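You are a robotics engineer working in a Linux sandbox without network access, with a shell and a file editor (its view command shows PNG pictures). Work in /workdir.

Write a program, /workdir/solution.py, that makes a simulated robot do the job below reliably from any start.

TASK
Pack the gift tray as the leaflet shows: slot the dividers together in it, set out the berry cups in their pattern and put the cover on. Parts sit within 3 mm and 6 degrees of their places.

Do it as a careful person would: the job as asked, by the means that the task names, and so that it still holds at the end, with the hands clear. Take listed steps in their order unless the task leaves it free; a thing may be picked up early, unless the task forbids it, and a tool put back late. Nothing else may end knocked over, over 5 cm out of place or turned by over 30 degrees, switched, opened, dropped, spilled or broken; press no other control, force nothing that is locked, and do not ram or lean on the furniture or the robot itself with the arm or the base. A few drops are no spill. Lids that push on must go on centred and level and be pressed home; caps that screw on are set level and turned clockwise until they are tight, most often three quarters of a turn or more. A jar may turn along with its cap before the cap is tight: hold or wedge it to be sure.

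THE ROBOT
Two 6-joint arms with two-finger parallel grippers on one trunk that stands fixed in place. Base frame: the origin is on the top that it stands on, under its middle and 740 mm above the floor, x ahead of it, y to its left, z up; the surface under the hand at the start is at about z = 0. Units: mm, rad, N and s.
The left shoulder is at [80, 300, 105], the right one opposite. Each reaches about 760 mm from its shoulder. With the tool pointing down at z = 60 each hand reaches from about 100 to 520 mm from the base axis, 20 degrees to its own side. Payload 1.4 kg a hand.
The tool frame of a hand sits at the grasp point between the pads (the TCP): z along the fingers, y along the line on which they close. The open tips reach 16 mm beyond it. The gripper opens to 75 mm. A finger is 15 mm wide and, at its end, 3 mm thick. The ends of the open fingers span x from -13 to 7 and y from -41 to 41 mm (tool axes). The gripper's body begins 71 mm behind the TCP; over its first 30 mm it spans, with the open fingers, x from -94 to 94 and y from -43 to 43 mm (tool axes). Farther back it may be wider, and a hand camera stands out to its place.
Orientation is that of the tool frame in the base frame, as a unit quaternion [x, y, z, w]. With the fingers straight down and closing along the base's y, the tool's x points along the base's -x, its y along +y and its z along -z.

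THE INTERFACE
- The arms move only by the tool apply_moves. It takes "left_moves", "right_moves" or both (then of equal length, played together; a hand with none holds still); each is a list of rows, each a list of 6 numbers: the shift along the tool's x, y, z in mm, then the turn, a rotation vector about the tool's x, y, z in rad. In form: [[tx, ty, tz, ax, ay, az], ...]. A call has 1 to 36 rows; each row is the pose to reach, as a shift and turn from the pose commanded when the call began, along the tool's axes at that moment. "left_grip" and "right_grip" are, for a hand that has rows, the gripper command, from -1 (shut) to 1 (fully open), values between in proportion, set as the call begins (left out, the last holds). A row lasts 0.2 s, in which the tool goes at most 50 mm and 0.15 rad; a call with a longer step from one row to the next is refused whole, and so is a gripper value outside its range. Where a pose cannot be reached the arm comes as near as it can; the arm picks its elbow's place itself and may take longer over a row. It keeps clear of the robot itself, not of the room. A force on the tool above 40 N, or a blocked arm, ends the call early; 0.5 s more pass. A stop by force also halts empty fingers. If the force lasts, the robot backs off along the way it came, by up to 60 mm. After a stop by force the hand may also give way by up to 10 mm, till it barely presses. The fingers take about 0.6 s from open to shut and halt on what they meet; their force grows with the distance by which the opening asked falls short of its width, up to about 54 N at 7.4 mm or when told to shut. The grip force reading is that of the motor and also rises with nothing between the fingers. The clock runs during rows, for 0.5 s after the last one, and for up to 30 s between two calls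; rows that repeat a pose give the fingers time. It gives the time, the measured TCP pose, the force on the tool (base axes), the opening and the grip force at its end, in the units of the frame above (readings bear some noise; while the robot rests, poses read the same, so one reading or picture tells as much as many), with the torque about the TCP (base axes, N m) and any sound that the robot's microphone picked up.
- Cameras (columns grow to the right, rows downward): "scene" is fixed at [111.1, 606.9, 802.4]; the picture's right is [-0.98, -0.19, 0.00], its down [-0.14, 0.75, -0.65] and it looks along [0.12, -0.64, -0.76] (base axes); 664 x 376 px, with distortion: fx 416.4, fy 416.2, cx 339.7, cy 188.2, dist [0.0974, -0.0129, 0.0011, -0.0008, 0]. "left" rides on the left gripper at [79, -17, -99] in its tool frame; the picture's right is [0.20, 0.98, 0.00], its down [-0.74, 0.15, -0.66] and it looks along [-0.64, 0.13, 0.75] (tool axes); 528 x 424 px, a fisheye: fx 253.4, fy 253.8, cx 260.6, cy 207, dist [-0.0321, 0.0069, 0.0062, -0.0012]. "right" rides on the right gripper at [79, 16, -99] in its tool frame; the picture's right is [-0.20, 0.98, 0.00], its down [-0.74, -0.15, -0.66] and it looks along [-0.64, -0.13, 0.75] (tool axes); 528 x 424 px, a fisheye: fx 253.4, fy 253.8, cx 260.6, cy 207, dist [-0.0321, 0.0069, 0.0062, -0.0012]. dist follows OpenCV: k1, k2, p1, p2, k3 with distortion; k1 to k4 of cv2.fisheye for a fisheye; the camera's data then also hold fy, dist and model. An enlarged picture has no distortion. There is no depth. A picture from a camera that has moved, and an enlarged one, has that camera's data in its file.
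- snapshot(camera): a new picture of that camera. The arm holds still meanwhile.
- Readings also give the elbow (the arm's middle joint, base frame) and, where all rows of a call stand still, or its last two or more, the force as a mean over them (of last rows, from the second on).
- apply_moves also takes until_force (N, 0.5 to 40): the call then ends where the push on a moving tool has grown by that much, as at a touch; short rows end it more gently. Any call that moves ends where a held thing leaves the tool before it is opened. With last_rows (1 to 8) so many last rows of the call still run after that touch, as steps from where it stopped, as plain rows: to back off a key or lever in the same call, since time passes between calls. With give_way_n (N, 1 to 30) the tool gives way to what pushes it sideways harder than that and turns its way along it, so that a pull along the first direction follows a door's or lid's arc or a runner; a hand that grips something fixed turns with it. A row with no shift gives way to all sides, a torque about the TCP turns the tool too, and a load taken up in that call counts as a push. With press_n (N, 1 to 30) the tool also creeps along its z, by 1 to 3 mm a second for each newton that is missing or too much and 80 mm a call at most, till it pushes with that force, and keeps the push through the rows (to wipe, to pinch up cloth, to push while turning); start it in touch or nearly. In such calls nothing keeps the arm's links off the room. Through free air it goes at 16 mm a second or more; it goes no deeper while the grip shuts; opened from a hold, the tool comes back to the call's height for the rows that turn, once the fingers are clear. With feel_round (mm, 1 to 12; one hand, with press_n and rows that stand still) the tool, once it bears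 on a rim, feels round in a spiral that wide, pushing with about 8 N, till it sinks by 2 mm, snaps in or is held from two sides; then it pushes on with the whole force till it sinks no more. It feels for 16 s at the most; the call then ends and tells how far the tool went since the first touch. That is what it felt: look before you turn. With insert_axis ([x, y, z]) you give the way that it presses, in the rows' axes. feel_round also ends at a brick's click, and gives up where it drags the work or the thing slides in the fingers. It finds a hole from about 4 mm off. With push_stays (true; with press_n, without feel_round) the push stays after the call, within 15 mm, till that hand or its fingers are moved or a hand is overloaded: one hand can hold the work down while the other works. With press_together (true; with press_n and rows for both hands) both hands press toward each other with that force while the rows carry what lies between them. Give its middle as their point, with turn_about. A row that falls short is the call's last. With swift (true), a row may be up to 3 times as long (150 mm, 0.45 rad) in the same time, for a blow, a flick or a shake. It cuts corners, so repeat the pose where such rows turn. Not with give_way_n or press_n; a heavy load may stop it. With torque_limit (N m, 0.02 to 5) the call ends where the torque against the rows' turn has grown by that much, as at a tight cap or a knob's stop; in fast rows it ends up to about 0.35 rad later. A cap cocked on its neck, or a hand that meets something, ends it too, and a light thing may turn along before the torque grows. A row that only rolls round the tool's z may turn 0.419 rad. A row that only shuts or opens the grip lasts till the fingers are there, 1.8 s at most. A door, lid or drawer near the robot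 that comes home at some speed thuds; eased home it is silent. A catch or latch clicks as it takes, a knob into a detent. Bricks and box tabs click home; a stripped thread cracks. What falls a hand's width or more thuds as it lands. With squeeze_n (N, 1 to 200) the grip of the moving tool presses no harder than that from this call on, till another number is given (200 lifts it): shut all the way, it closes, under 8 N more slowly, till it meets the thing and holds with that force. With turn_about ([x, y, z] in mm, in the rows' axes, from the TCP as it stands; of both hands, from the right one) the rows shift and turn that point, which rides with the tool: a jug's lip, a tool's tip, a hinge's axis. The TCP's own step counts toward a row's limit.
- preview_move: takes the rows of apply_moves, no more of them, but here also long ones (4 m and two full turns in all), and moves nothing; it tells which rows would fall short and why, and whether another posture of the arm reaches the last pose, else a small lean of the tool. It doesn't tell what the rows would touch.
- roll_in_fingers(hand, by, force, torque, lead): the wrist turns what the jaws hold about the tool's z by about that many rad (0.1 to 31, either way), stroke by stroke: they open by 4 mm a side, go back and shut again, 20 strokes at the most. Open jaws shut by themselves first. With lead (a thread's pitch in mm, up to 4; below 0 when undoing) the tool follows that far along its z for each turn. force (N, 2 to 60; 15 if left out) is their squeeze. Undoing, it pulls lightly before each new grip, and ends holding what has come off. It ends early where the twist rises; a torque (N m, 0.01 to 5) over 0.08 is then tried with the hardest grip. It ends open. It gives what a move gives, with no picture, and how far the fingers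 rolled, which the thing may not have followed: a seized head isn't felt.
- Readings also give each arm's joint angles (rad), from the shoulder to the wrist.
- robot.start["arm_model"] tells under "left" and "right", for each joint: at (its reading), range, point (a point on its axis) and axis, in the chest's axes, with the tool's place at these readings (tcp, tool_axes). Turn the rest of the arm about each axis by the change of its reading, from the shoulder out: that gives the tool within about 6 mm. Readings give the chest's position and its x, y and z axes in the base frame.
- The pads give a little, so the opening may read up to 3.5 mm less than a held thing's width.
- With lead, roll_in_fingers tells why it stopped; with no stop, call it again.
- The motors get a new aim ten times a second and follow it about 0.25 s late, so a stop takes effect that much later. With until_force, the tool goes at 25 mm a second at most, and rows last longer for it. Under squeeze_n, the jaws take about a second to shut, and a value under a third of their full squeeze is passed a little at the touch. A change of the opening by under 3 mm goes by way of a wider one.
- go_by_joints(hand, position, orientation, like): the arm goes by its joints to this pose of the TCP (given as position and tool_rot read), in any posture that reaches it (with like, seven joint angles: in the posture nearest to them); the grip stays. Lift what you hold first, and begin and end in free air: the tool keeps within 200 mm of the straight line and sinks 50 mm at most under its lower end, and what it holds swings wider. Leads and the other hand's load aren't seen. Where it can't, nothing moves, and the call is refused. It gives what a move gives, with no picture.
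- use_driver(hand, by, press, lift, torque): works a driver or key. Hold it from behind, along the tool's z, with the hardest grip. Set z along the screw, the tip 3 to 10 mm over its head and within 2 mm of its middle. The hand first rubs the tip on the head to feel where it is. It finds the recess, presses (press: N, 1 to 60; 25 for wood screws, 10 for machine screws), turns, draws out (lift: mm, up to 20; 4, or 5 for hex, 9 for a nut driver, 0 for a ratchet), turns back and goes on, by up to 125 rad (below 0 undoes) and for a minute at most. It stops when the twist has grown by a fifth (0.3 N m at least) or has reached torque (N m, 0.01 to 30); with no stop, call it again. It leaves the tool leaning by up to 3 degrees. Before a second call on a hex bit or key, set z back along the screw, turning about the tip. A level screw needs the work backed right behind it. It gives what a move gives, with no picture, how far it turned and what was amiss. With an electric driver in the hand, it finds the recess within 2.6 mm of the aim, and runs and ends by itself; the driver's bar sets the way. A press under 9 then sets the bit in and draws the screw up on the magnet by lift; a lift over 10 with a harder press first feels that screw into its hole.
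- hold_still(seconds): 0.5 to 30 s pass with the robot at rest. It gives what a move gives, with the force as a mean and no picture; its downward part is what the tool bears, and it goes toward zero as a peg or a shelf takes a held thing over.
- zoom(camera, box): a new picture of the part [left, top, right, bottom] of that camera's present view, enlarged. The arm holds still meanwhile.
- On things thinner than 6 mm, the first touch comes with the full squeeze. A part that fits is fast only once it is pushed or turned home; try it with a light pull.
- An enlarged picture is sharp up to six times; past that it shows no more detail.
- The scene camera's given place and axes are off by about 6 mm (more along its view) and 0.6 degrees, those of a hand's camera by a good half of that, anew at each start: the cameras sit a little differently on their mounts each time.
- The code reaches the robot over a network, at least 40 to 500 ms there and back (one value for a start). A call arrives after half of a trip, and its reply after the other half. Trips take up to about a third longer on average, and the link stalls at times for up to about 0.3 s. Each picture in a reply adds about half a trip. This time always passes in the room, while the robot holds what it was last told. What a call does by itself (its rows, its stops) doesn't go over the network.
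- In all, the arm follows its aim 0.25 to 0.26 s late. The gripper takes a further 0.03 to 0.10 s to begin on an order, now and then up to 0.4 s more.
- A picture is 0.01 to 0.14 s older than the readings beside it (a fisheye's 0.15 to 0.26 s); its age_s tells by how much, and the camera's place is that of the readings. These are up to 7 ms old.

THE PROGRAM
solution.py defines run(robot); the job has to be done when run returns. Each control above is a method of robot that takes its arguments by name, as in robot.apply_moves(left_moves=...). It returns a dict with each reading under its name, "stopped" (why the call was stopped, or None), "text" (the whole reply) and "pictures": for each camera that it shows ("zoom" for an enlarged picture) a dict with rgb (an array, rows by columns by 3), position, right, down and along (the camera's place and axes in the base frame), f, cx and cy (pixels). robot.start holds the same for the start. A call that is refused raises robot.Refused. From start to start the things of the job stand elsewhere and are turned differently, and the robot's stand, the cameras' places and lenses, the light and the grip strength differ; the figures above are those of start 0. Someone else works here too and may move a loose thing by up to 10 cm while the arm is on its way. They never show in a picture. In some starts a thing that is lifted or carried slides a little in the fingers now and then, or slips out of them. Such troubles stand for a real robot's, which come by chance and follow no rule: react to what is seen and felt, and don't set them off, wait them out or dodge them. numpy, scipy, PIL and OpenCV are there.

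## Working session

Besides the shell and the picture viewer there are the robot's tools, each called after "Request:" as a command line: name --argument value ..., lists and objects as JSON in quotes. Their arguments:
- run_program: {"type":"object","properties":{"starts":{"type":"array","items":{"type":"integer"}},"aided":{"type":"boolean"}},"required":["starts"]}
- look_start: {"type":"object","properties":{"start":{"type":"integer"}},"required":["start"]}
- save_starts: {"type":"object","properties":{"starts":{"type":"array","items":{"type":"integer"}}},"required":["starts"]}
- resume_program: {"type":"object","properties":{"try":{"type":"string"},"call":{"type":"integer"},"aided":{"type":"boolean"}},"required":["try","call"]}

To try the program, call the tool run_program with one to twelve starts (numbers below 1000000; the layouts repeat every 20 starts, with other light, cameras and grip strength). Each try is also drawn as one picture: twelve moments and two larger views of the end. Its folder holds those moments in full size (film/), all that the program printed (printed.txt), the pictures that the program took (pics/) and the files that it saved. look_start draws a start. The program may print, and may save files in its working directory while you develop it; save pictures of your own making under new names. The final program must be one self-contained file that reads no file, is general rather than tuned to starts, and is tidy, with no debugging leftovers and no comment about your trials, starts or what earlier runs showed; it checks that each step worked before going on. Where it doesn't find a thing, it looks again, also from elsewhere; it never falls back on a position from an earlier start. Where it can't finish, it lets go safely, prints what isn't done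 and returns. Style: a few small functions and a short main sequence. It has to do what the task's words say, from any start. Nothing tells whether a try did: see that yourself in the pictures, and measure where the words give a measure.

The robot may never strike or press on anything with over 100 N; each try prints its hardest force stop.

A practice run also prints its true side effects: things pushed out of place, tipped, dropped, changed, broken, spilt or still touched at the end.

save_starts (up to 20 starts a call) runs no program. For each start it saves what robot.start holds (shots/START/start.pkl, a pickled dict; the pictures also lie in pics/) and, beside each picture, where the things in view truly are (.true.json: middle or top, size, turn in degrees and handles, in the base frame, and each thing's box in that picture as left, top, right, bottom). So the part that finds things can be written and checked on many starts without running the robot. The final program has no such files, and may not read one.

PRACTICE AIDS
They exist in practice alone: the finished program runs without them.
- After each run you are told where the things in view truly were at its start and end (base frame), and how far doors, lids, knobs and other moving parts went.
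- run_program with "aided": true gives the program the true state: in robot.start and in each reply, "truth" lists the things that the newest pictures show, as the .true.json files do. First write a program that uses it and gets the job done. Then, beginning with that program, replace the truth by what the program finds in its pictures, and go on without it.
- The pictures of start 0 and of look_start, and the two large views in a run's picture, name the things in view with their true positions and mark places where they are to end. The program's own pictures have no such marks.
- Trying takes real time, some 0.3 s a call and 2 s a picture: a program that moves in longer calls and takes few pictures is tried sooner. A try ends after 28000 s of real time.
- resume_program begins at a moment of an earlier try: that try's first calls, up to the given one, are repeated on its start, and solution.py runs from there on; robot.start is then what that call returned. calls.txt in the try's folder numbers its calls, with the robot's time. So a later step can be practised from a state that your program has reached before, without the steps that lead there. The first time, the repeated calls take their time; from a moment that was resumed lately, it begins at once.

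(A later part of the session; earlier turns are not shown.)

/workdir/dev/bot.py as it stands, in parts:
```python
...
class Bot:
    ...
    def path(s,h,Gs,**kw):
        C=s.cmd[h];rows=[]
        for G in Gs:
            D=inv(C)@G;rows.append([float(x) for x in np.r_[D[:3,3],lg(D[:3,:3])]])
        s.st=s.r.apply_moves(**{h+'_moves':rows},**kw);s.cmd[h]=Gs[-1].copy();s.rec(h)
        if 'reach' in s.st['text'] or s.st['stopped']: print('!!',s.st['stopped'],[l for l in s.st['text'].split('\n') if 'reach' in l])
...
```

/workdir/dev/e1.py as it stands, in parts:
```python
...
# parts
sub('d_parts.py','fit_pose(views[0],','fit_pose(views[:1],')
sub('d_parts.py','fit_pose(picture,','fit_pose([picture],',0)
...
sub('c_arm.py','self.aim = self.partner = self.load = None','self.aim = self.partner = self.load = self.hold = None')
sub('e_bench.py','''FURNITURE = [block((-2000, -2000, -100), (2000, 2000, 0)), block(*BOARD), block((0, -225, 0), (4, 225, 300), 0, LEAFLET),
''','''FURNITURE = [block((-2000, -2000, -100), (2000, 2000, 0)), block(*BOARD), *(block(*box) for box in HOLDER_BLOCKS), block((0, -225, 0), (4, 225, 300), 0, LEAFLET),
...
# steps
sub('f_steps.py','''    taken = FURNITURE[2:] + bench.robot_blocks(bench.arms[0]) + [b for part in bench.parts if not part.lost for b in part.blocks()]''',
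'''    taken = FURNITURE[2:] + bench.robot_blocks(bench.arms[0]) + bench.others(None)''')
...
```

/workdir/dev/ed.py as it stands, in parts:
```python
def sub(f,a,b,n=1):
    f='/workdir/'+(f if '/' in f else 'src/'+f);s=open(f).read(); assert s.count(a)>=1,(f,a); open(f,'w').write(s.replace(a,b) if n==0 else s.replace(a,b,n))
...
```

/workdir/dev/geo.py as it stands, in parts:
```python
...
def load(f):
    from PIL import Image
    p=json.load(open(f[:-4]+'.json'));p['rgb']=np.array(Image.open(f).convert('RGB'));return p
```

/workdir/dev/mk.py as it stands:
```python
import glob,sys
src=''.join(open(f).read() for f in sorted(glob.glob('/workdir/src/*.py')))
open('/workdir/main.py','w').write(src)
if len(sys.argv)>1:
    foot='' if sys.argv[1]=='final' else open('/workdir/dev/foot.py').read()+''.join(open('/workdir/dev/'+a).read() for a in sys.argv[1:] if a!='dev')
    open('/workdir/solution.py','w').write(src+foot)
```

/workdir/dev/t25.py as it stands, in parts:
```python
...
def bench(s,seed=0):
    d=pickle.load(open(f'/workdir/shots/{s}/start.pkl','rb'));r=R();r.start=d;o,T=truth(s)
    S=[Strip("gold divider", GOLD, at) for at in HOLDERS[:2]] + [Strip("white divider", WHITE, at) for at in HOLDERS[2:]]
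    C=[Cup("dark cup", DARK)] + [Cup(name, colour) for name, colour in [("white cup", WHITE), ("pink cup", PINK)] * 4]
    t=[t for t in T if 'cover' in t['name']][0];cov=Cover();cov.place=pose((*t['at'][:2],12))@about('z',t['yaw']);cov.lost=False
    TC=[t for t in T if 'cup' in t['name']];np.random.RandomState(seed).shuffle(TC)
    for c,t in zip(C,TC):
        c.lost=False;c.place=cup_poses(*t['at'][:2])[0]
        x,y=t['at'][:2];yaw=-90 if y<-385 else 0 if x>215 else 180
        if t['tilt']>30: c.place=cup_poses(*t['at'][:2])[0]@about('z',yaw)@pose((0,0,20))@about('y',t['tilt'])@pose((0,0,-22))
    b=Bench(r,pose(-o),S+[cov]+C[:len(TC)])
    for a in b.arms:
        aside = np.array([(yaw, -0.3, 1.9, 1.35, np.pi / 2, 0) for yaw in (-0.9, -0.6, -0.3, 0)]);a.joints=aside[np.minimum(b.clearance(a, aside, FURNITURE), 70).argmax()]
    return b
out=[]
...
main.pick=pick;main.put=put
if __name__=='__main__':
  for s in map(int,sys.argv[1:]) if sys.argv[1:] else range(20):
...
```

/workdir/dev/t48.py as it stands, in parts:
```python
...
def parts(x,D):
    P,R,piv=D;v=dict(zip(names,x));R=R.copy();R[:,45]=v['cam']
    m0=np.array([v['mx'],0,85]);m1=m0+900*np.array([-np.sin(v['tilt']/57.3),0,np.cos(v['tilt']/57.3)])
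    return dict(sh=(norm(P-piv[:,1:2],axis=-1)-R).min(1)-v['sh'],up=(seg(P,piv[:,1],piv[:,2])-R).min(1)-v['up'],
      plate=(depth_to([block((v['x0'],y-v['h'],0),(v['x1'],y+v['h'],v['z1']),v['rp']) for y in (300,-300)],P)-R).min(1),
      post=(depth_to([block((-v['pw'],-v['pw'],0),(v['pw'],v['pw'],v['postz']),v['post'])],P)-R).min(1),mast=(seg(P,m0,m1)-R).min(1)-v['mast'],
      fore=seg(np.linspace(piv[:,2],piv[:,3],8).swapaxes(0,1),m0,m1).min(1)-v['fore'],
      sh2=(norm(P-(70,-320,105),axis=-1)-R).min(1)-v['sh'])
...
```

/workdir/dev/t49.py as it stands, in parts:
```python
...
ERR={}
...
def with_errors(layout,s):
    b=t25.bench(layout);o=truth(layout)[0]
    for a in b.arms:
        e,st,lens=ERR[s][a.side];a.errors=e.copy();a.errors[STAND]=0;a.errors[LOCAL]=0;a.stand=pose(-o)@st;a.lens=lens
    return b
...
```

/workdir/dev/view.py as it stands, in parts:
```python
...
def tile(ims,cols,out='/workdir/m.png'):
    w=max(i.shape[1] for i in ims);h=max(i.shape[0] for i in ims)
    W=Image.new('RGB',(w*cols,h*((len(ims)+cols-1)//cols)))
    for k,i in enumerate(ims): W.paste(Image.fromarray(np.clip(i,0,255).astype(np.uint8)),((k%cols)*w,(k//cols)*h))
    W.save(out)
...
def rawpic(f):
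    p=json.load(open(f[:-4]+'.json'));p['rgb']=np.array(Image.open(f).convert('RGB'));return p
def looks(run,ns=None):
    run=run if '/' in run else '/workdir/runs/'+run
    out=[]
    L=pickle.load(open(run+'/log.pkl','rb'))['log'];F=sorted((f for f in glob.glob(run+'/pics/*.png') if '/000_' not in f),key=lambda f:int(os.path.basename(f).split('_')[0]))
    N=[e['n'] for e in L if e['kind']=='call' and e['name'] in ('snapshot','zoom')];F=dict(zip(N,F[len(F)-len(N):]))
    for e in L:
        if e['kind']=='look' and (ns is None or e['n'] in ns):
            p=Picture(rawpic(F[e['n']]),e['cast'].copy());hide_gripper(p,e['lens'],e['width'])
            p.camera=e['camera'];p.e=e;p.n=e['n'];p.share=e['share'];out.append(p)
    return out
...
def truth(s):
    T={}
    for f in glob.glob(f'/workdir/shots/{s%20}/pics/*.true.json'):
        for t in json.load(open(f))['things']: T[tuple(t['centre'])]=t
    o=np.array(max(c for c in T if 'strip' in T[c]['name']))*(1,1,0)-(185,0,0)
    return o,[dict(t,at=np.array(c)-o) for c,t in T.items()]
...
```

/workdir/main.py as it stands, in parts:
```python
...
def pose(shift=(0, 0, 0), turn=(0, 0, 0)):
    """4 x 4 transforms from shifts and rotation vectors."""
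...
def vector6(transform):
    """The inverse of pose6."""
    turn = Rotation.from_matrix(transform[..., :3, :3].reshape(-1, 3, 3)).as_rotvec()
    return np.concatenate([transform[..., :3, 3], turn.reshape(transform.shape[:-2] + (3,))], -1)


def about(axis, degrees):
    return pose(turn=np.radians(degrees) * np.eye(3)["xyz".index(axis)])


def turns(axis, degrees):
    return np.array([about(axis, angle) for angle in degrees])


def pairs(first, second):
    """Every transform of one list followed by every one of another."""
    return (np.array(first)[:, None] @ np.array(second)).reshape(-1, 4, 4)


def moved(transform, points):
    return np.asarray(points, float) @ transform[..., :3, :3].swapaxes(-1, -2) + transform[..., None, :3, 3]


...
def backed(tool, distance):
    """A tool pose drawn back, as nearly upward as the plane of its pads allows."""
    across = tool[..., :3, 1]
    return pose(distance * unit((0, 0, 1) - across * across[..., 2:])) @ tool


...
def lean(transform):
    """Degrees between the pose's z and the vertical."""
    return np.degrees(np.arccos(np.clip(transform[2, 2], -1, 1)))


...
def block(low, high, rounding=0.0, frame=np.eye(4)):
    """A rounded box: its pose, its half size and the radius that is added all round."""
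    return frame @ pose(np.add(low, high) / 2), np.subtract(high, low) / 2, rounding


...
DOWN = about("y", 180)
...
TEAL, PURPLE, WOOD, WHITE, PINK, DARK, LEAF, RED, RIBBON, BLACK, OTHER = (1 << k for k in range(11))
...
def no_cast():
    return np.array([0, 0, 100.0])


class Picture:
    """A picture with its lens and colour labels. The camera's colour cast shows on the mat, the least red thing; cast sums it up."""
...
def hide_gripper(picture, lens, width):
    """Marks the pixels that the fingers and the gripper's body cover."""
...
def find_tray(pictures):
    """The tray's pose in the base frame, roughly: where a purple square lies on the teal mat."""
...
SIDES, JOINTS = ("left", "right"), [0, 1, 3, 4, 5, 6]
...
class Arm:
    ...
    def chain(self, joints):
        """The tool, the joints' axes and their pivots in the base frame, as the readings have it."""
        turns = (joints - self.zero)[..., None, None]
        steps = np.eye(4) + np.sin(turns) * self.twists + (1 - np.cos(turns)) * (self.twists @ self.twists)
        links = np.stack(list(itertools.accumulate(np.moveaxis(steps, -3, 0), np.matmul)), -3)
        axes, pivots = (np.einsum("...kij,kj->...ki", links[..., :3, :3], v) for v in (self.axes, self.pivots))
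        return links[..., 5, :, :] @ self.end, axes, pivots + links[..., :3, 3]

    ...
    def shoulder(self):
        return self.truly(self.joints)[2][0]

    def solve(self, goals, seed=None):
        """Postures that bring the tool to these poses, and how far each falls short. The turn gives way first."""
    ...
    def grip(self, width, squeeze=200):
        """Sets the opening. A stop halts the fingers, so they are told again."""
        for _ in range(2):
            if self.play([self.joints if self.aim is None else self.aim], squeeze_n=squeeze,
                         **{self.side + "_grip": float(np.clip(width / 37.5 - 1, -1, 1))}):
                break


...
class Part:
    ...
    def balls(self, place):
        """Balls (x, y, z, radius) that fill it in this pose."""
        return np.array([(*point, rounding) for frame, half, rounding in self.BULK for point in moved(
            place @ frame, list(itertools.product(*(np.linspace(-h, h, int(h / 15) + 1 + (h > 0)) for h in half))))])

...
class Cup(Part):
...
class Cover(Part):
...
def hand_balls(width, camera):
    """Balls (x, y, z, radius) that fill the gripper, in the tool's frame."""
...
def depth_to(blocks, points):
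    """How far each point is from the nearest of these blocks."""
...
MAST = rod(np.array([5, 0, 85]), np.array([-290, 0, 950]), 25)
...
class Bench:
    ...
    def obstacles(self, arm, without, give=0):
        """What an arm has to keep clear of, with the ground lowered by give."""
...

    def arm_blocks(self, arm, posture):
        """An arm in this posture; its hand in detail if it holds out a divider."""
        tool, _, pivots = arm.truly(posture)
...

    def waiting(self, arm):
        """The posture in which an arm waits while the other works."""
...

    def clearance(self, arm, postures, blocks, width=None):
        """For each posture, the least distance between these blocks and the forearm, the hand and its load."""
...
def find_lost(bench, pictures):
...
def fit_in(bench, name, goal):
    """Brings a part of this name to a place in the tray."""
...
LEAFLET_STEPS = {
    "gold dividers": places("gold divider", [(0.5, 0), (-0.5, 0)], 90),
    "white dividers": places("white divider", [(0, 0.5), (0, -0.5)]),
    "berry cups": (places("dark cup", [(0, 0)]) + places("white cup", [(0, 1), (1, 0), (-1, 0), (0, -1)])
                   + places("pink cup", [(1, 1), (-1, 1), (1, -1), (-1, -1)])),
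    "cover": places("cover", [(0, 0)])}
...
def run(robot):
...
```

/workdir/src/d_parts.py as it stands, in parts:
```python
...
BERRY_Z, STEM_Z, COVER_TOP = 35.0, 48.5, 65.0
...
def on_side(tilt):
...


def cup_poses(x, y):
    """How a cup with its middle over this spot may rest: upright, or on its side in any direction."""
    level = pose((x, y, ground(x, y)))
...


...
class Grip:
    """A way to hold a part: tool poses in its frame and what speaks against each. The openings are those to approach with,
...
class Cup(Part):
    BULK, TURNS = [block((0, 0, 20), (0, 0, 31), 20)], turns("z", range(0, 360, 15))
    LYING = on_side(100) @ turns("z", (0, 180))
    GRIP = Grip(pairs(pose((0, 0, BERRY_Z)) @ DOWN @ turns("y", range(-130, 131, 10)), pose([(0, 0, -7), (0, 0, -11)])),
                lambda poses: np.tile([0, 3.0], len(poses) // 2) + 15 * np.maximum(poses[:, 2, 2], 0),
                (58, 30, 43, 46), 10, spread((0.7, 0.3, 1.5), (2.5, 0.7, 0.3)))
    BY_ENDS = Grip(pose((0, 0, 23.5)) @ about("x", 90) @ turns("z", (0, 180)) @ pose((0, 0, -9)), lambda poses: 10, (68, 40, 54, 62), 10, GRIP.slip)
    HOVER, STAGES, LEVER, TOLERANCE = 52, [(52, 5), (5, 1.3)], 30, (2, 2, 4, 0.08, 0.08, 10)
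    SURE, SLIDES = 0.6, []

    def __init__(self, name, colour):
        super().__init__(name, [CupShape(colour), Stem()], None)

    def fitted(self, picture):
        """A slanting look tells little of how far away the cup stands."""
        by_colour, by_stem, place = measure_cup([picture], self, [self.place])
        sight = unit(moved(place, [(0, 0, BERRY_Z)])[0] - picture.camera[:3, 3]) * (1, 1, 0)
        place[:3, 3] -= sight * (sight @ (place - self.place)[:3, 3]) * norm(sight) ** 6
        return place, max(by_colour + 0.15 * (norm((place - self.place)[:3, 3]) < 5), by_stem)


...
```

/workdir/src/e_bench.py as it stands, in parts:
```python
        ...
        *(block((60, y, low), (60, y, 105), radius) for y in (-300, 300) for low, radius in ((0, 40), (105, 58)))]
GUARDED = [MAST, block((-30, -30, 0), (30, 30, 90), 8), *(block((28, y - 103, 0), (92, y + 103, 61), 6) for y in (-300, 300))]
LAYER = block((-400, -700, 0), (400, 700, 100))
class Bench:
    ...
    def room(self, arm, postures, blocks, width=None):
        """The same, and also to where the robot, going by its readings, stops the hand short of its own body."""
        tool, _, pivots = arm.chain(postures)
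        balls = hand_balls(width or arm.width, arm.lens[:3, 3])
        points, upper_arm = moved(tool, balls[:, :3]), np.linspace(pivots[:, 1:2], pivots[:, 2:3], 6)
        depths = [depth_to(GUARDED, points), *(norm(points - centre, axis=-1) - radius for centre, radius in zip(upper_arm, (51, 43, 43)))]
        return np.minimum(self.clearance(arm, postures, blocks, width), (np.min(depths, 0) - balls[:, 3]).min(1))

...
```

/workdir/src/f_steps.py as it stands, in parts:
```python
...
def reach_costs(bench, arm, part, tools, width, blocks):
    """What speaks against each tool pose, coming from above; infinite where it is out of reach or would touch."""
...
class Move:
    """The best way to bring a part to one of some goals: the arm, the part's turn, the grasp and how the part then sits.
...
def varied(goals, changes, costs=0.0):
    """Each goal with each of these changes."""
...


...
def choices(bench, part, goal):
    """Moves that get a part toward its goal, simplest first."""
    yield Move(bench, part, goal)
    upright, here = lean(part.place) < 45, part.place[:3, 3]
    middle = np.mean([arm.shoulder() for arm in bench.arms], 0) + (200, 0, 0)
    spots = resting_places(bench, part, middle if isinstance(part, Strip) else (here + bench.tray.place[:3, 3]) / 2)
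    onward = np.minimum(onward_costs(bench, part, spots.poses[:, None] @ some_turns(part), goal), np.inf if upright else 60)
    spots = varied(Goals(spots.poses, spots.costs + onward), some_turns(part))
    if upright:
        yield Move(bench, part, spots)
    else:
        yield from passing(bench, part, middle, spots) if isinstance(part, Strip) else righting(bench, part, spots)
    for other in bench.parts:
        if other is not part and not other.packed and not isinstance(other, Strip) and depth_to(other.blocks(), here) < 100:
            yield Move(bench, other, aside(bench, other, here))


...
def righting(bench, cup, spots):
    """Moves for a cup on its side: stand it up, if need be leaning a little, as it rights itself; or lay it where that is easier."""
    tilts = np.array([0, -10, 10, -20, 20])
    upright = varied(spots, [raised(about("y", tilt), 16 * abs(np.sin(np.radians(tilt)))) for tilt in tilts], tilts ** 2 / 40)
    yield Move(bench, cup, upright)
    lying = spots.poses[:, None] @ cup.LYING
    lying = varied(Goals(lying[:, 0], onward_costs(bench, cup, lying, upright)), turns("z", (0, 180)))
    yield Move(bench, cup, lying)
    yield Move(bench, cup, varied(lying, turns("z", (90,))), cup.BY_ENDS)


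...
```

```bash
cd /workdir/dev; cat > t50.py <<'E'
# continuous search for grips on awkward cups with the exact guard
from t49 import *
G0=[MAST,*(block((29,y-105,0),(94,y+105,62)) for y in (-300,300))]
def rooms(b,arm,q,blocks,width):
    tool,_,piv=arm.chain(q);balls=hand_balls(width,arm.lens[:3,3]);P=moved(tool,balls[:,:3]);up=np.linspace(piv[:,1:2],piv[:,2:3],6)
    return np.array([b.clearance(arm,q,blocks,width),(depth_to(G0,P)-balls[:,3]).min(1),np.min([(norm(P-c,axis=-1)-r-balls[:,3]).min(1) for c,r in zip(up,(48,39,39))],0)])
def best(b,cup,arm,poses,par,width):
    blocks=b.obstacles(arm,cup)+b.arm_blocks(arm.partner,b.waiting(arm.partner))
    tools=cup.place@poses;k=np.flatnonzero(tools[:,2,2]<-0.4)
    q,s=arm.solve(tools[k]);k,q=k[s<.5],q[s<.5]
    if not len(k): return '--'
    q2,s=arm.solve(backed(tools[k],40),q);k,q,q2=k[s<.5],q[s<.5],q2[s<.5]
    if not len(k): return '--'
    r=np.minimum(rooms(b,arm,q,blocks,width),rooms(b,arm,q2,blocks,width));sc=np.where(r[0]>0.5,r[1:].min(0),-99);i=sc.argmax()
    return '%s %3.0f %3.0f %3.0f tilt%3.0f %s'%(arm.side[0],*r[:,i],180-lean(tools[k[i]]),par[k[i]].round().astype(int).tolist())
rng=np.random.RandomState(0);N=12000
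par=np.c_[rng.choice([10,35],N),rng.uniform(0,360,N),rng.uniform(30,150,N),rng.uniform(7,12,N)]
side=pose(par[:,:1]*(0,0,1),np.radians(par[:,1:2])*(0,0,1))@DOWN@pose(turn=np.radians(par[:,2:3]*rng.choice([-1,1],(N,1)))*(0,1,0))@pose(-par[:,3:]*(0,0,1))
M=1500;pe=np.c_[rng.uniform(0,360,M),rng.choice([0,180],M),rng.uniform(7,12,M),rng.uniform(-8,8,M)]
ends=pose((0,0,23.5),np.radians(pe[:,:1])*(0,0,1))@about('x',90)@pose(turn=np.radians(pe[:,3:])*(1,0,0))@pose(turn=np.radians(pe[:,1:2])*(0,0,1))@pose(-pe[:,2:3]*(0,0,1))
for layout in map(int,sys.argv[1:]):
    for s in list(ERR):
        b=with_errors(layout,s)
        cup=min((p for p in b.parts if isinstance(p,Cup) and lean(p.place)>45),key=lambda p:min(norm(p.place[:2,3]-a.shoulder()[:2]) for a in b.arms))
        print(layout,s,*['%-42s'%best(b,cup,a,P,p,w) for P,p,w in ((side,par,45),(ends,pe,60)) for a in b.arms],flush=True)
E
(OMP_NUM_THREADS=1 python t50.py 8 > /tmp/a & OMP_NUM_THREADS=1 python t50.py 18 >/tmp/b; wait; cat /tmp/a /tmp/b)
```

```text
8 21 l -51 -34 323 tilt 61 [35, 57, 139, 12]    r   1  16  15 tilt 41 [10, 145, 126, 7]    --                                         r   6  37  -5 tilt 41 [49, 180, 12, -6]   
8 22 l -63 -32 323 tilt 61 [35, 57, 139, 12]    r   1  15  15 tilt 38 [10, 141, 104, 11]   --                                         r   6  30 -11 tilt 41 [49, 180, 12, -6]   
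8 24 l -57 -36 309 tilt 61 [35, 57, 139, 12]    r   1  20  25 tilt 45 [10, 136, 114, 11]   --                                         r   1  35  -8 tilt 44 [46, 180, 12, -5]   
8 26 l -51 -34 319 tilt 61 [35, 57, 139, 12]    r   1  18  16 tilt 41 [10, 145, 126, 7]    --                                         r   6  33  -9 tilt 41 [49, 180, 12, -6]   
8 27 l -46 -25 309 tilt 61 [35, 57, 139, 12]    r   1  18  18 tilt 38 [10, 141, 104, 11]   --                                         r   6  35 -10 tilt 41 [49, 180, 12, -6]   
8 31 l -59 -30 317 tilt 61 [35, 57, 139, 12]    r   1  20  15 tilt 38 [35, 330, 77, 11]    --                                         r   6  33  -6 tilt 41 [49, 180, 12, -6]   
8 25 l -58 -33 306 tilt 61 [35, 57, 139, 12]    r   1  13  18 tilt 45 [10, 136, 114, 11]   --                                         r   6  29 -13 tilt 41 [49, 180, 12, -6]   
8 33 l -59 -35 314 tilt 61 [35, 57, 139, 12]    r   1  23  25 tilt 43 [10, 139, 122, 9]    --                                         r   1  30 -10 tilt 43 [48, 180, 11, 2]    
8 34 l -58 -30 314 tilt 61 [35, 57, 139, 12]    r   1  29  19 tilt 38 [35, 330, 77, 11]    --                                         r   6  36  -6 tilt 41 [49, 180, 12, -6]   
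8 40 l -54 -39 310 tilt 61 [35, 57, 139, 12]    r   1  15  14 tilt 41 [10, 154, 134, 8]    --                                         r   9  36  -3 tilt 38 [52, 180, 10, -7]   
8 42 l -61 -31 313 tilt 61 [35, 57, 139, 12]    r   1  16  22 tilt 45 [10, 136, 114, 11]   --                                         r   1  31  -9 tilt 44 [46, 180, 12, -5]   
8 44 l -47 -35 306 tilt 61 [35, 57, 139, 12]    r  -2   7  20 tilt 49 [10, 135, 128, 11]   --                                         r   6  26 -17 tilt 41 [49, 180, 12, -6]   
8 48 l -54 -38 305 tilt 61 [35, 57, 139, 12]    r   8  24  18 tilt 34 [10, 158, 127, 12]   --                                         r   2  36  -2 tilt 40 [54, 180, 8, 7]     
8 51 l -58 -30 314 tilt 61 [35, 57, 139, 12]    r   1  20  14 tilt 38 [35, 330, 77, 11]    --                                         r   6  33  -6 tilt 41 [49, 180, 12, -6]   
8 52 l -58 -31 321 tilt 61 [35, 57, 139, 12]    r   1  17  17 tilt 38 [10, 141, 104, 11]   --                                         r   2  33 -13 tilt 43 [48, 180, 11, 2]    
8 54 l -54 -30 316 tilt 61 [35, 57, 139, 12]    r   1  26  15 tilt 38 [35, 330, 77, 11]    --                                         r   6  34 -10 tilt 41 [49, 180, 12, -6]   
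8 55 l -61 -33 320 tilt 61 [35, 57, 139, 12]    r   1  12  17 tilt 45 [10, 136, 114, 11]   --                                         r   6  28 -11 tilt 41 [49, 180, 12, -6]   
8 56 l -57 -35 325 tilt 61 [35, 57, 139, 12]    r   3  15  17 tilt 42 [10, 142, 124, 11]   --                                         r   6  29 -14 tilt 41 [49, 180, 12, -6]   
8 58 l -56 -29 314 tilt 61 [35, 57, 139, 12]    r   1  23  16 tilt 38 [35, 330, 77, 11]    --                                         r   6  36  -4 tilt 41 [49, 180, 12, -6]   
18 21 l   3  18 290 tilt 16 [10, 196, 102, 9]    r   7  26  54 tilt 28 [10, 208, 100, 12]   l  10  -3 249 tilt 47 [138, 180, 11, -7]   r  12   3  17 tilt 37 [127, 0, 12, -6]    
18 22 l   7  17 291 tilt 21 [10, 200, 109, 11]   r  13  26  31 tilt 15 [10, 170, 111, 12]   l  10  -8 251 tilt 47 [138, 180, 11, -7]   r  12  17  20 tilt 35 [126, 0, 11, -8]    
18 24 l   2  30 229 tilt 41 [10, 219, 88, 11]    r  13  30  31 tilt 15 [10, 170, 111, 12]   l  10  22 244 tilt 47 [138, 180, 11, -7]   r  12  24  24 tilt 37 [127, 0, 12, -6]    
18 26 l   3  23 275 tilt 37 [10, 205, 130, 12]   r   8  29  54 tilt 24 [10, 204, 102, 11]   l  10   6 247 tilt 47 [138, 180, 11, -7]   r  12   6  14 tilt 37 [127, 0, 12, -6]    
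18 27 l   1  25 292 tilt 16 [10, 196, 102, 9]    r   6  27  35 tilt 21 [10, 168, 117, 11]   l  10   0 251 tilt 47 [138, 180, 11, -7]   r  12  15  19 tilt 35 [126, 0, 11, -8]    
18 31 l   5  25 291 tilt 16 [10, 196, 103, 8]    r  16  25  25 tilt  6 [10, 177, 105, 11]   l  10   3 249 tilt 47 [138, 180, 11, -7]   r  12   1  10 tilt 35 [126, 0, 11, -8]    
18 25 l   4  35 284 tilt 16 [10, 196, 102, 9]    r  13  25  29 tilt 15 [10, 170, 111, 12]   l  10  13 245 tilt 47 [138, 180, 11, -7]   r  12  13  17 tilt 35 [126, 0, 11, -8]    
18 33 l   6  27 279 tilt 22 [10, 202, 102, 9]    r  16  34  34 tilt  6 [10, 177, 105, 11]   l  10   9 248 tilt 47 [138, 180, 11, -7]   r  12  11  20 tilt 37 [127, 0, 12, -6]    
18 34 l   6  27 287 tilt 16 [10, 196, 102, 9]    r   5  25  25 tilt 23 [10, 161, 115, 10]   l  10   5 251 tilt 47 [138, 180, 11, -7]   r  12  -1   9 tilt 35 [126, 0, 11, -8]    
18 40 l   1  31 286 tilt 16 [10, 196, 103, 8]    r   3  31  52 tilt 28 [10, 209, 99, 7]     l  10  14 248 tilt 47 [138, 180, 11, -7]   r   8  -1   7 tilt 32 [120, 0, 12, 2]     
18 42 l   8  17 291 tilt 21 [10, 200, 109, 11]   r  13  27  31 tilt 15 [10, 170, 111, 12]   l  10  -9 253 tilt 47 [138, 180, 11, -7]   r  12  18  20 tilt 35 [126, 0, 11, -8]    
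18 44 l   6  29 266 tilt 25 [10, 205, 96, 10]    r  13  24  29 tilt 15 [10, 170, 111, 12]   l  10  20 241 tilt 47 [138, 180, 11, -7]   r   6  26  24 tilt 37 [127, 0, 12, -6]    
18 48 l   6  39 258 tilt 30 [10, 210, 97, 12]    r   7  39  53 tilt 28 [10, 208, 100, 12]   l  10  20 243 tilt 47 [138, 180, 11, -7]   r  10   6  21 tilt 32 [122, 0, 10, -5]    
18 51 l   5  25 291 tilt 16 [10, 196, 103, 8]    r  16  24  24 tilt  6 [10, 177, 105, 11]   l  10   3 249 tilt 47 [138, 180, 11, -7]   r  12   2  11 tilt 35 [126, 0, 11, -8]    
18 52 l   3  23 281 tilt 37 [10, 205, 130, 12]   r  11  27  28 tilt 18 [10, 167, 113, 10]   l  10   3 248 tilt 47 [138, 180, 11, -7]   r  12  18  19 tilt 35 [126, 0, 11, -8]    
18 54 l   1  27 286 tilt 16 [10, 196, 102, 9]    r   6  21  29 tilt 21 [10, 168, 117, 11]   l  10   4 252 tilt 47 [138, 180, 11, -7]   r  12  -5   6 tilt 35 [126, 0, 11, -8]    
18 55 l   6  16 291 tilt 16 [10, 196, 102, 9]    r  13  24  28 tilt 15 [10, 170, 111, 12]   l  10  -3 249 tilt 47 [138, 180, 11, -7]   r  12  18  20 tilt 35 [126, 0, 11, -8]    
18 56 l   3  13 278 tilt 37 [10, 205, 130, 12]   r  13  27  30 tilt 15 [10, 170, 111, 12]   l   5  -1 238 tilt 52 [142, 180, 10, -7]   r  12   8  13 tilt 35 [126, 0, 11, -8]    
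18 58 l   6  23 290 tilt 16 [10, 196, 103, 8]    r   7  28  57 tilt 28 [10, 208, 100, 12]   l  10   3 250 tilt 47 [138, 180, 11, -7]   r  12   4  14 tilt 35 [126, 0, 11, -8]    
```

```bash
cd /workdir/dev; cat > t51.py <<'E'
from view import *
ims=[]
for frame in (0,1):
    im=np.full((520,800,3),255,np.uint8)
    def px(p): return (int(400-p[1]*0.6),int((430 if frame==0 else 280)-p[0]*0.6))
    if frame==0:
        for y in (-300,300): cv2.rectangle(im,px((29,y-105)),px((94,y+105)),(0,0,0))
        cv2.circle(im,px((0,0)),25,(0,0,0))
    else: cv2.rectangle(im,px((-115,-370)),px((215,370)),(0,150,150));cv2.rectangle(im,px((-97,-97)),px((97,97)),(150,0,150))
    for s in range(20):
        o,T=truth(s)
        for t in T:
            p=t['at']+(o if frame==0 else 0)
            if 'cup' in t['name']: cv2.circle(im,px(p),4,(255,0,0) if t['tilt']>30 else (0,0,255),-1)
            if 'cover' in t['name']: cv2.circle(im,px(p),7,(0,160,0),1)
    ims.append(im)
tile(ims,1)
E
python t51.py
```

```text
(no output)
```

View /workdir/m.png

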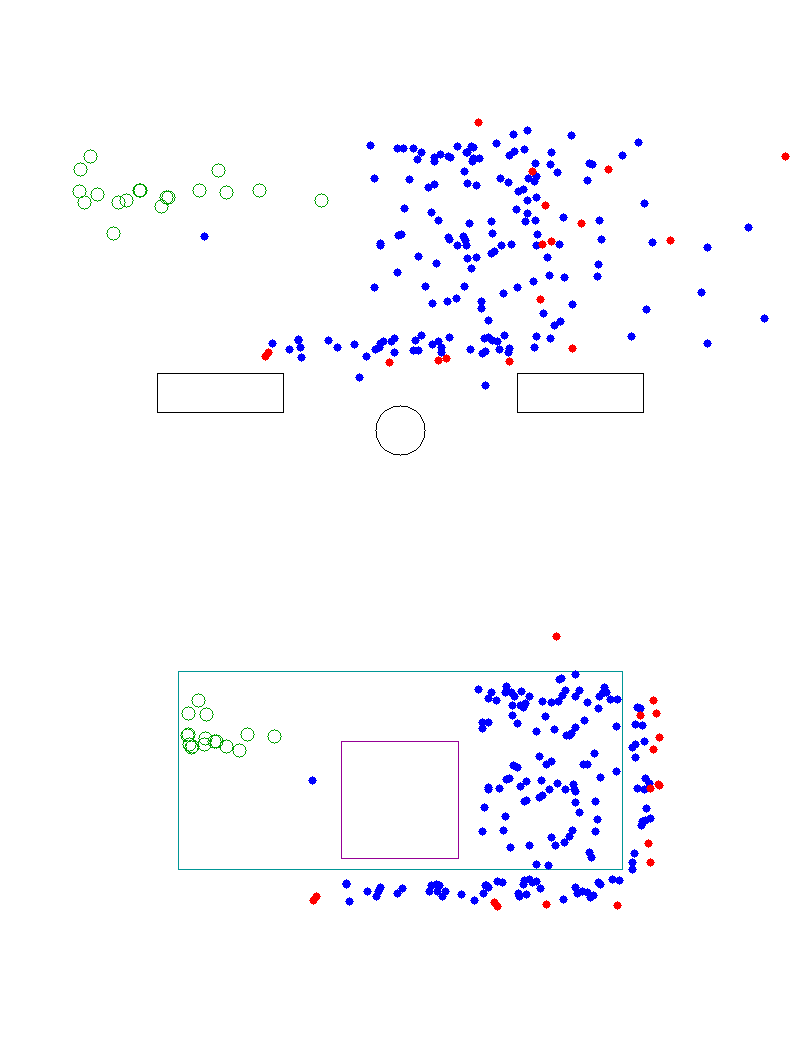

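```bash
cd /workdir/dev; cat ed.py; python - <<'E'
from ed import *
sub('d_parts.py','''    BY_ENDS = Grip(pose((0, 0, 23.5)) @ about("x", 90) @ turns("z", (0, 180)) @ pose((0, 0, -9)), lambda poses: 10, (68, 40, 54, 62), 10, GRIP.slip)
''','''    NARROW = Grip(pairs(pairs(pose([(0, 0, 10), (0, 0, BERRY_Z)]), turns("z", (0, 7.5))), DOWN @ turns("y", range(-130, 131, 10)) @ pose((0, 0, -11))),
                  lambda poses: 10 + 15 * np.maximum(poses[:, 2, 2], 0), (47, 30, 43, 47), 10, GRIP.slip)
''')
sub('f_steps.py','''    yield Move(bench, cup, varied(lying, turns("z", (90,))), cup.BY_ENDS)
''','''    yield Move(bench, cup, lying, cup.NARROW)
''')
sub('f_steps.py','''        yield Move(bench, part, spots)
    else:
''','''        yield Move(bench, part, spots)
        if isinstance(part, Cup):
            yield Move(bench, part, spots, part.NARROW)
    else:
''')
E
python mk.py
cat > t52.py <<'E'
# coverage of grips for cups in front of the feet
from t49 import *
def can(b,cup,grip):
    best=np.inf
    for a in b.arms:
        blocks=b.obstacles(a,cup)+b.arm_blocks(a.partner,b.waiting(a.partner))
        tools=(cup.place@cup.TURNS[:,None]@grip.poses).reshape(-1,4,4);best=min(best,reach_costs(b,a,cup,tools,grip.wide,blocks).min())
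    return best
rng=np.random.RandomState(1);S=list(ERR)
lying=int(sys.argv[1])
for x in ((112,120,130) if lying else (115,130,145)):
    row=[]
    for y in range(-420,-119,30):
        b=with_errors(3,rng.choice(S));cup=b.parts[5];b.parts=[cup];X,Y=x-290,y+220
        cup.place=cup_poses(X,Y)[0]
        if lying: cup.place=cup.place@about('z',180+rng.uniform(-25,25))@on_side(100)
        row.append('%3.0f/%3.0f'%(can(b,cup,cup.GRIP),can(b,cup,cup.NARROW)))
    print(x,*row,flush=True)
E
(OMP_NUM_THREADS=1 python t52.py 0 > /tmp/a & OMP_NUM_THREADS=1 python t52.py 1 >/tmp/b; wait; cat /tmp/a /tmp/b)
```

```text
def sub(f,a,b,n=1):
    f='/workdir/'+(f if '/' in f else 'src/'+f);s=open(f).read(); assert s.count(a)>=1,(f,a); open(f,'w').write(s.replace(a,b) if n==0 else s.replace(a,b,n))
def between(f,a,b,new):
    f='/workdir/'+(f if '/' in f else 'src/'+f);s=open(f).read(); i=s.index(a); j=s.index(b,i) if b else len(s); open(f,'w').write(s[:i]+new+s[j:])
115   3/  3  10/  8 inf/inf inf/inf inf/inf inf/inf inf/inf   9/  9   3/  3   2/  2   2/  2
130   3/  3   4/  4  10/  6 inf/inf inf/inf inf/inf  10/  8   3/  3   2/  3   2/  2   2/  3
145   3/  3   3/  3   5/  5  14/ 11  52/ 24  17/ 11   5/  5   3/  3   2/  2   2/  3   2/  2
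112 inf/  5 inf/  9 inf/inf inf/ 26 inf/ 20 inf/inf inf/  8 inf/  4 inf/  3   7/  3   3/  3
120 inf/  3 inf/  4 inf/ 11 inf/ 28 inf/ 22 inf/  9 inf/  5 inf/  4   7/  3   3/  3   3/  3
130   4/  3   9/  4 inf/  8 inf/ 17 inf/ 11 inf/  8 inf/  5   8/  3   9/  3   3/  3   3/  3
```

```bash
cd /workdir/dev; cat > t53.py <<'E'
# continuous search for upright cups in front of the shoulder
import sys;A=sys.argv[1:];sys.argv=sys.argv[:1]
from t50 import *
rng=np.random.RandomState(int(A[0]));N=5000
par=np.c_[rng.uniform(10,42,N),rng.uniform(0,360,N),rng.uniform(-65,65,N),rng.uniform(7,12,N),rng.uniform(-1,1,N)*float(A[1])]
side=pose(par[:,:1]*(0,0,1),np.radians(par[:,1:2])*(0,0,1))@pose(turn=np.radians(par[:,4:5])*(1,0,0))@DOWN@pose(turn=np.radians(par[:,2:3])*(0,1,0))@pose(-par[:,3:4]*(0,0,1))
for x in (115,125,135):
    for y in (-330,-300,-270):
        b=with_errors(3,rng.choice(list(ERR)));cup=b.parts[5];b.parts=[cup];cup.place=cup_poses(x-290,y+220)[0]
        print(x,y,*['%-52s'%best(b,cup,a,side,par,46) for a in b.arms],flush=True)
E
(OMP_NUM_THREADS=1 python t53.py 0 0 > /tmp/a & OMP_NUM_THREADS=1 python t53.py 0 20 >/tmp/b; wait; cat /tmp/a /tmp/b)
```

```text
115 -330 l -49 -35 324 tilt 65 [27, 285, -65, 9, 0]           r   4   2  -2 tilt 33 [13, 291, 33, 7, 0]           
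115 -300 l -35 -18 297 tilt 65 [27, 285, -65, 9, 0]           r -53 -32 -54 tilt 32 [28, 132, 32, 9, 0]           
115 -270 l -33 -21 277 tilt 65 [27, 285, -65, 9, 0]           r   1  13  -6 tilt 31 [28, 5, 31, 9, 0]             
125 -330 l -59 -42 323 tilt 65 [27, 285, -65, 9, 0]           r   1  -1   1 tilt 43 [24, 294, 43, 12, 0]          
125 -300 l -48 -18 302 tilt 65 [27, 285, -65, 9, 0]           r   1  18 -17 tilt 36 [33, 352, 36, 11, 0]          
125 -270 l -35  -8 280 tilt 65 [27, 285, -65, 9, 0]           r   1  22   0 tilt 36 [33, 352, 36, 11, 0]          
135 -330 l -29 -29 322 tilt 65 [27, 285, -65, 9, 0]           r   6  23  13 tilt 39 [24, 321, 39, 9, 0]           
135 -300 l -47  -8 299 tilt 65 [27, 285, -65, 9, 0]           r   2  21   2 tilt 29 [17, 319, 29, 7, 0]           
135 -270 l   3   7 334 tilt 45 [26, 220, -45, 12, 0]          r   1  28   8 tilt 29 [13, 343, 29, 11, 0]          
115 -330 l -65 -34 327 tilt 65 [27, 285, -65, 9, 8]           r   1   2  -1 tilt 37 [17, 331, 34, 9, -15]         
115 -300 l -38 -18 300 tilt 65 [27, 285, -65, 9, 8]           r -56 -30 -51 tilt 33 [28, 132, 32, 9, -4]          
115 -270 l -30 -26 279 tilt 65 [27, 285, -65, 9, 8]           r   2   8  -3 tilt 30 [24, 12, 28, 7, -12]          
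125 -330 l -56 -40 326 tilt 65 [27, 285, -65, 9, 8]           r   1  14   4 tilt 28 [13, 20, 22, 12, 18]          
125 -300 l -55 -18 305 tilt 65 [27, 285, -65, 9, 8]           r   3  17 -25 tilt 37 [33, 352, 36, 11, 12]         
125 -270 l -30 -12 283 tilt 65 [27, 285, -65, 9, 8]           r   8  16   4 tilt 28 [33, 10, 23, 9, -17]          
135 -330 l   1  14 348 tilt 55 [16, 261, -53, 11, -20]        r   1  24  19 tilt 37 [17, 331, 34, 9, -15]         
135 -300 l -51 -12 301 tilt 65 [27, 285, -65, 9, 8]           r   1  29  10 tilt 26 [14, 345, 22, 11, -14]        
135 -270 l   3  16 320 tilt 36 [39, 26, 31, 10, -20]          r   1  28  13 tilt 26 [14, 345, 22, 11, -14]        
```

```bash
cd /workdir/dev; python - <<'E'
from ed import *
sub('e_bench.py','block((28, y - 103, 0), (92, y + 103, 61), 6)','block((29, y - 105, 0), (94, y + 105, 62))')
sub('e_bench.py','(51, 43, 43)','(48, 39, 39)')
E
python mk.py
(OMP_NUM_THREADS=1 python t52.py 0 > /tmp/a & OMP_NUM_THREADS=1 python t52.py 1 >/tmp/b; wait; cat /tmp/a /tmp/b)
cat > t54.py <<'E'
# offline planner under logged arm errors
from t49 import *
import time
rng=np.random.RandomState(int(sys.argv[1]))
for layout in map(int,sys.argv[2:]):
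    s=rng.choice(list(ERR));b=with_errors(layout,s);t25.out.clear();t0=time.time()
    for jobs in LEAFLET_STEPS.values():
        for name,goal in jobs:
            if all(p.packed for p in b.parts if p.name==name): continue
            try: fit_in(b,name,goal)
            except Failed as e: t25.out.append('FAIL '+str(e))
    print('%2d/%d'%(layout,s),len(t25.out),*[o for o in t25.out if len(o)>7 or 'NOREACH' in o][:8],'%.0fs'%(time.time()-t0),flush=True)
E
(OMP_NUM_THREADS=1 python t54.py 0 8 8 8 8 12 12 > /tmp/a & OMP_NUM_THREADS=1 python t54.py 1 18 18 18 18 2 2 >/tmp/b; wait; cat /tmp/a /tmp/b)
```

```text
115   3/  3   7/  5 inf/inf inf/inf inf/inf inf/inf inf/ 42   7/  7   3/  3   2/  2   2/  2
130   3/  3   4/  4   6/  5 inf/inf inf/inf inf/inf   8/  6   3/  3   2/  3   2/  2   2/  3
145   3/  3   3/  3   4/  4   9/  8  16/ 10   9/  8   4/  4   3/  3   2/  2   2/  3   2/  2
112 inf/  4 inf/  8 inf/ 16 inf/ 19 inf/ 20 inf/ 16 inf/  6  43/  4  12/  3   6/  3   3/  3
120  20/  3 inf/  4 inf/  8 inf/ 22 inf/ 22 inf/  7 inf/  5  30/  3   7/  3   3/  3   3/  3
130   3/  3   7/  4  15/  8 inf/ 15 inf/ 11 inf/  6 inf/  5   8/  3   8/  3   3/  3   3/  3
 8/48 19 wcR-24>20(-93,-235,lean 100)!25 wcL40>50(-30,-180,lean 10) wcR-30>50(15,-225,lean 20) *pcR24>20(-11,-235,lean 100)!35 pcR40>50(-30,-180,lean 10) 29s
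 8/54 19 wcR-18>10(-93,-235,lean 100) wcL40>50(-30,-180,lean 10) wcR-40>50(15,-225,lean 10)!32 *pcR30>21(60,-293,lean 100)!35 pcR40>50(15,-180,lean 10) 31s
 8/21 19 wcR-18>10(-93,-235,lean 100) wcL40>50(-30,-180,lean 10) wcR-40>50(-30,-180,lean 10)!31 *pcR30>21(-40,-206,lean 100)!35 pcR40>50(-30,-180,lean 10) 33s
 8/26 19 wcR-18>10(-93,-235,lean 100) wcL40>50(-75,-180,lean 10) wcR-40>50(-30,-180,lean 10)!31 *pcR29>21(4,-206,lean 100)!37 pcR40>50(-30,-180,lean 10) 33s
12/26 16 wcR-15>0(-29,-203,lean 100) wcR40>50(-30,-180,lean 10) 23s
12/33 16 wcL18>10(-56,394,lean 100) wcL40>50(-30,405,lean 10) 22s
18/31 18 dcR10>10(-75,-225,lean 0) *pcR-10>10(33,-325,lean 100) pcR40>50(15,-180,lean 10) pcR-10>10(15,-180,lean 0) pcR30>50(15,-225,lean 20) 32s
18/44 17 dcR0>0(-75,-225,lean 0) pcR-33>50(-75,-180,lean 20)!50 pcR0>0(-30,-180,lean 0) pcR30>50(-30,-225,lean 20) 27s
18/48 17 dcR10>10(-75,-225,lean 0) pcR-33>50(-75,-180,lean 20)!33 pcR-10>10(-30,-180,lean 0) pcR30>50(-30,-225,lean 20) 22s
18/34 16 pcR33>30(-56,-280,lean 100)!64 pcR40>50(-30,-180,lean 10) pcR30>50(-30,-225,lean 20) 24s
 2/40 16 wcL15>0(-143,45,lean 100) wcL40>50(-165,0,lean 10) 24s
 2/44 16 wcL19>10(-143,45,lean 100) wcL40>50(15,-180,lean 10) 23s
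```

```bash
cd /workdir/dev; cat > t55.py <<'E'
# replay of the set-up survey offline from logged pictures: tray from start pictures, cups and cover from survey
from view import *
import t25,main
def replay(run):
    s=int(run.split('start')[1]);o,T=truth(s);D='/workdir/runs/'+run
    st=pickle.load(open(D+'/log.pkl','rb'))
    F0=sorted(glob.glob(D+'/pics/000_*.png'))
    tr=find_tray([Picture(rawpic(f)) for f in F0]) if F0 else None
    L=st['log'];F=sorted((f for f in glob.glob(D+'/pics/*.png') if '/000_' not in f),key=lambda f:int(os.path.basename(f).split('_')[0]))
    N=[e['n'] for e in L if e['kind']=='call' and e['name'] in ('snapshot','zoom')];F=dict(zip(N,F[len(F)-len(N):]))
    cast={k:no_cast() for k in SIDES};P=[]
    for e in [e for e in L if e['kind']=='look'][:12]:
        p=Picture(rawpic(F[e['n']]),cast[e['side']]);hide_gripper(p,e['lens'],e['width']);p.camera=e['camera'];P.append(p)
    b=t25.bench(s%20);b.parts[4:]=[Cover(),Cup("dark cup", DARK)] + [Cup(name, colour) for name, colour in [("white cup", WHITE), ("pink cup", PINK)] * 4]
    find_lost(b,P)
    out=[]
    for p in b.parts[4:]:
        if p.lost: out.append(p.name+' LOST');continue
        m=moved(p.place,[(0,0,25)])[0];d=min(norm(t['at'][:2]-m[:2]) for t in T if p.name.split()[-1] in t['name'])
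        if d>6: out.append('%s off %.0f'%(p.name,d))
    print(run,'tray',None if tr is None else (tr[:2,3]-o[:2]).round(),*[(c[:2]/c[2]).round(2) for c in cast.values()],out,flush=True)
if __name__=='__main__':
    for r in sys.argv[1:]: replay(r)
E
cd ../runs; A=$(ls -d 023_*); B=$(ls -d 020_* 021_start25 021_start33 021_start34 019_start{3,4,9,10,12,13,16,17}); cd ../dev; (OMP_NUM_THREADS=1 python t55.py $A > /tmp/a 2>&1 & OMP_NUM_THREADS=1 python t55.py $B >/tmp/b 2>&1; wait; cat /tmp/a /tmp/b)
```

```text
023_start40 tray [-2.  2.] [ 0.14 -0.08] [ 0.08 -0.04] ['dark cup off 9']
023_start42 tray [-8.  4.] [ 0.05 -0.05] [ 0.02 -0.03] []
023_start44 tray [-8.  6.] [ 0.   -0.03] [ 0.06 -0.07] []
023_start48 tray [-12.  14.] [ 0.05 -0.01] [ 0.09 -0.05] ['pink cup off 8']
023_start51 tray [ 4. -6.] [ 0.04 -0.03] [ 0.05 -0.02] ['pink cup off 11']
023_start52 tray [ 4. -2.] [-0.   -0.01] [ 0.04 -0.02] ['white cup off 10']
023_start54 tray [ 4. -6.] [-0.01  0.1 ] [ 0.17 -0.05] ['white cup off 7']
023_start55 tray [4. 0.] [ 0.06 -0.01] [0.04 0.02] ['white cup off 132']
023_start56 tray [-14.  -8.] [0.04 0.01] [0.02 0.01] ['cover off 30']
023_start58 tray [-14.  12.] [ 0.1 -0.1] [ 0.09 -0.08] ['cover off 9', 'white cup off 101', 'pink cup off 11']
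019_start10 tray [-14.   2.] [ 0.05 -0.01] [-0.09  0.06] []
019_start12 tray [ 4. -8.] [-0.03  0.  ] [0. 0.] []
019_start13 tray [-2.  4.] [ 0.   -0.01] [-0.03  0.04] []
019_start16 tray [-20.  -2.] [ 0.02 -0.02] [ 0.04 -0.03] []
019_start17 tray [-2. -6.] [ 0.02 -0.02] [-0.01 -0.02] ['white cup off 92', 'pink cup off 7']
019_start3 tray [4. 4.] [ 0.03 -0.01] [ 0.01 -0.  ] []
019_start4 tray [ -8. -30.] [ 0.02 -0.02] [ 0.04 -0.03] []
019_start9 tray [10.  2.] [0. 0.] [-0.01 -0.  ] ['pink cup off 7']
020_start21 tray [-14.   0.] [0.01 0.05] [-0.04  0.09] []
020_start22 tray [-8. -2.] [ 0.   -0.01] [ 0.07 -0.06] []
020_start24 tray [-2.  6.] [ 0.06 -0.02] [0.01 0.03] []
020_start26 tray [-2.  4.] [-0.01  0.02] [-0.02  0.03] []
020_start27 tray [-8. -6.] [ 0.07 -0.04] [ 0.02 -0.02] []
020_start31 tray [  4. -12.] [0.05 0.  ] [0.06 0.02] ['white cup off 7']
021_start25 tray [-14.  -4.] [ 0.01 -0.03] [ 0.04 -0.05] ['pink cup off 9']
021_start33 tray [-8. -8.] [ 0.03 -0.01] [ 0.03 -0.02] []
021_start34 tray [-14.  12.] [ 0.04 -0.05] [ 0.01 -0.03] []
```

```bash
cd /workdir/dev; OMP_NUM_THREADS=1 python - <<'E'
from view import *
for d in sorted(glob.glob('/workdir/shots/*'),key=lambda d:int(d.split('/')[-1])):
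    s=int(d.split('/')[-1]);st=pickle.load(open(d+'/start.pkl','rb'));o,T=truth(s)
    tr=find_tray([Picture(p) for p in st['pictures'].values()])
    print(s,None if tr is None else ((tr[:2,3]-o[:2]).round().tolist(),round(vector6(tr)[5]*57.3)),end='; ')
E
```

```text
0 ([-2.0, -4.0], 0); 1 ([-8.0, 0.0], -3); 2 ([-2.0, 4.0], 0); 3 ([4.0, 4.0], 0); 4 ([-8.0, -24.0], 0); 5 ([4.0, 2.0], 0); 6 ([-2.0, 10.0], 0); 7 ([-8.0, 0.0], 0); 8 ([12.0, -10.0], 0); 9 ([10.0, 2.0], 0); 10 ([-14.0, 2.0], -3); 11 ([4.0, -12.0], 0); 12 ([4.0, -8.0], 0); 13 ([-2.0, 4.0], 0); 14 ([28.0, 24.0], 0); 15 ([4.0, -12.0], 0); 16 ([-20.0, -2.0], 0); 17 ([-2.0, -6.0], 0); 18 ([-2.0, 6.0], 0); 19 ([34.0, -8.0], 0); 
```

```bash
cd /workdir; cd dev; python mk.py dev; ls ../runs/023_start44; cat t29.py; cat tr.py
```

```text
calls.txt
film
film.png
log.pkl
log.txt
pics
printed.txt
solution.py
# per cup placement: errors at contact and after release, in tool axes
from view import *
for run in sys.argv[1:]:
    L=pickle.load(open('/workdir/runs/'+run+'/log.pkl','rb'))['log'];last=None;look=None
    for i,e in enumerate(L):
        if e['kind']=='look': look=e
        if e['kind']=='hand' and 'cup' in e['name']: last=(e,look)
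        elif e['kind']=='measure' and last and e['name']==last[0]['name']:
            h,lk=last;last=None
            if e['n']-h['n']>4 or abs(e['place'][:2,3]).max()>80: continue
            goal=moved(look['tray'],[np.round(moved(inv(look['tray']),[e['place'][:3,3]])[0]/57)*57])[0][:2]
            R=np.array([unit(lk['tool'][:2,0]),unit(lk['tool'][:2,1])])
            o=np.array([290 if 'start8' not in run else 240,0,0.]);tl=''
            if lk['truth']:
                t=min((t for t in lk['truth'] if 'cup' in t['name']),key=lambda t:abs(t['centre'][2]-42)+norm(np.array(t['centre'][:2])-lk['truth'][-1]['centre'][:2])*0) ;tl=max(t['tilt'] for t in lk['truth'] if 'cup' in t['name'] and t['tilt']<60)
            print(run[4:],h['n'],e['name'][:2],'tilt %2.0f'%(180-lean(lk['tool'])),'depth %.0f'%(-h['in_hand'][2,3]),'contact-goal',(R@(h['place'][:2,3]-goal)).round(1),'z %.1f'%h['place'][2,3],'after-contact',(R@(e['place']-h['place'])[:2,3]).round(1),'final %.1f'%norm(e['place'][:2,3]-goal),'y in hand %.1f'%h['in_hand'][1,3],'true tilt',tl)
# changes in truth over a run:  python tr.py run [name filter]
import sys,pickle,numpy as np
D=pickle.load(open('/workdir/runs/'+sys.argv[1]+'/log.pkl','rb'));flt=sys.argv[2] if len(sys.argv)>2 else ''
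seen={}
for e in D['log']:
    if e['kind']=='call':
        for t in e['r'].get('truth') or []:
            k=(t['name'],tuple(t['centre']),t['yaw'],t['tilt'])
            if flt in t['name']: seen.setdefault(k,[]).append(e['n'])
for k,v in seen.items(): print(k,v[0],'..',v[-1])
```

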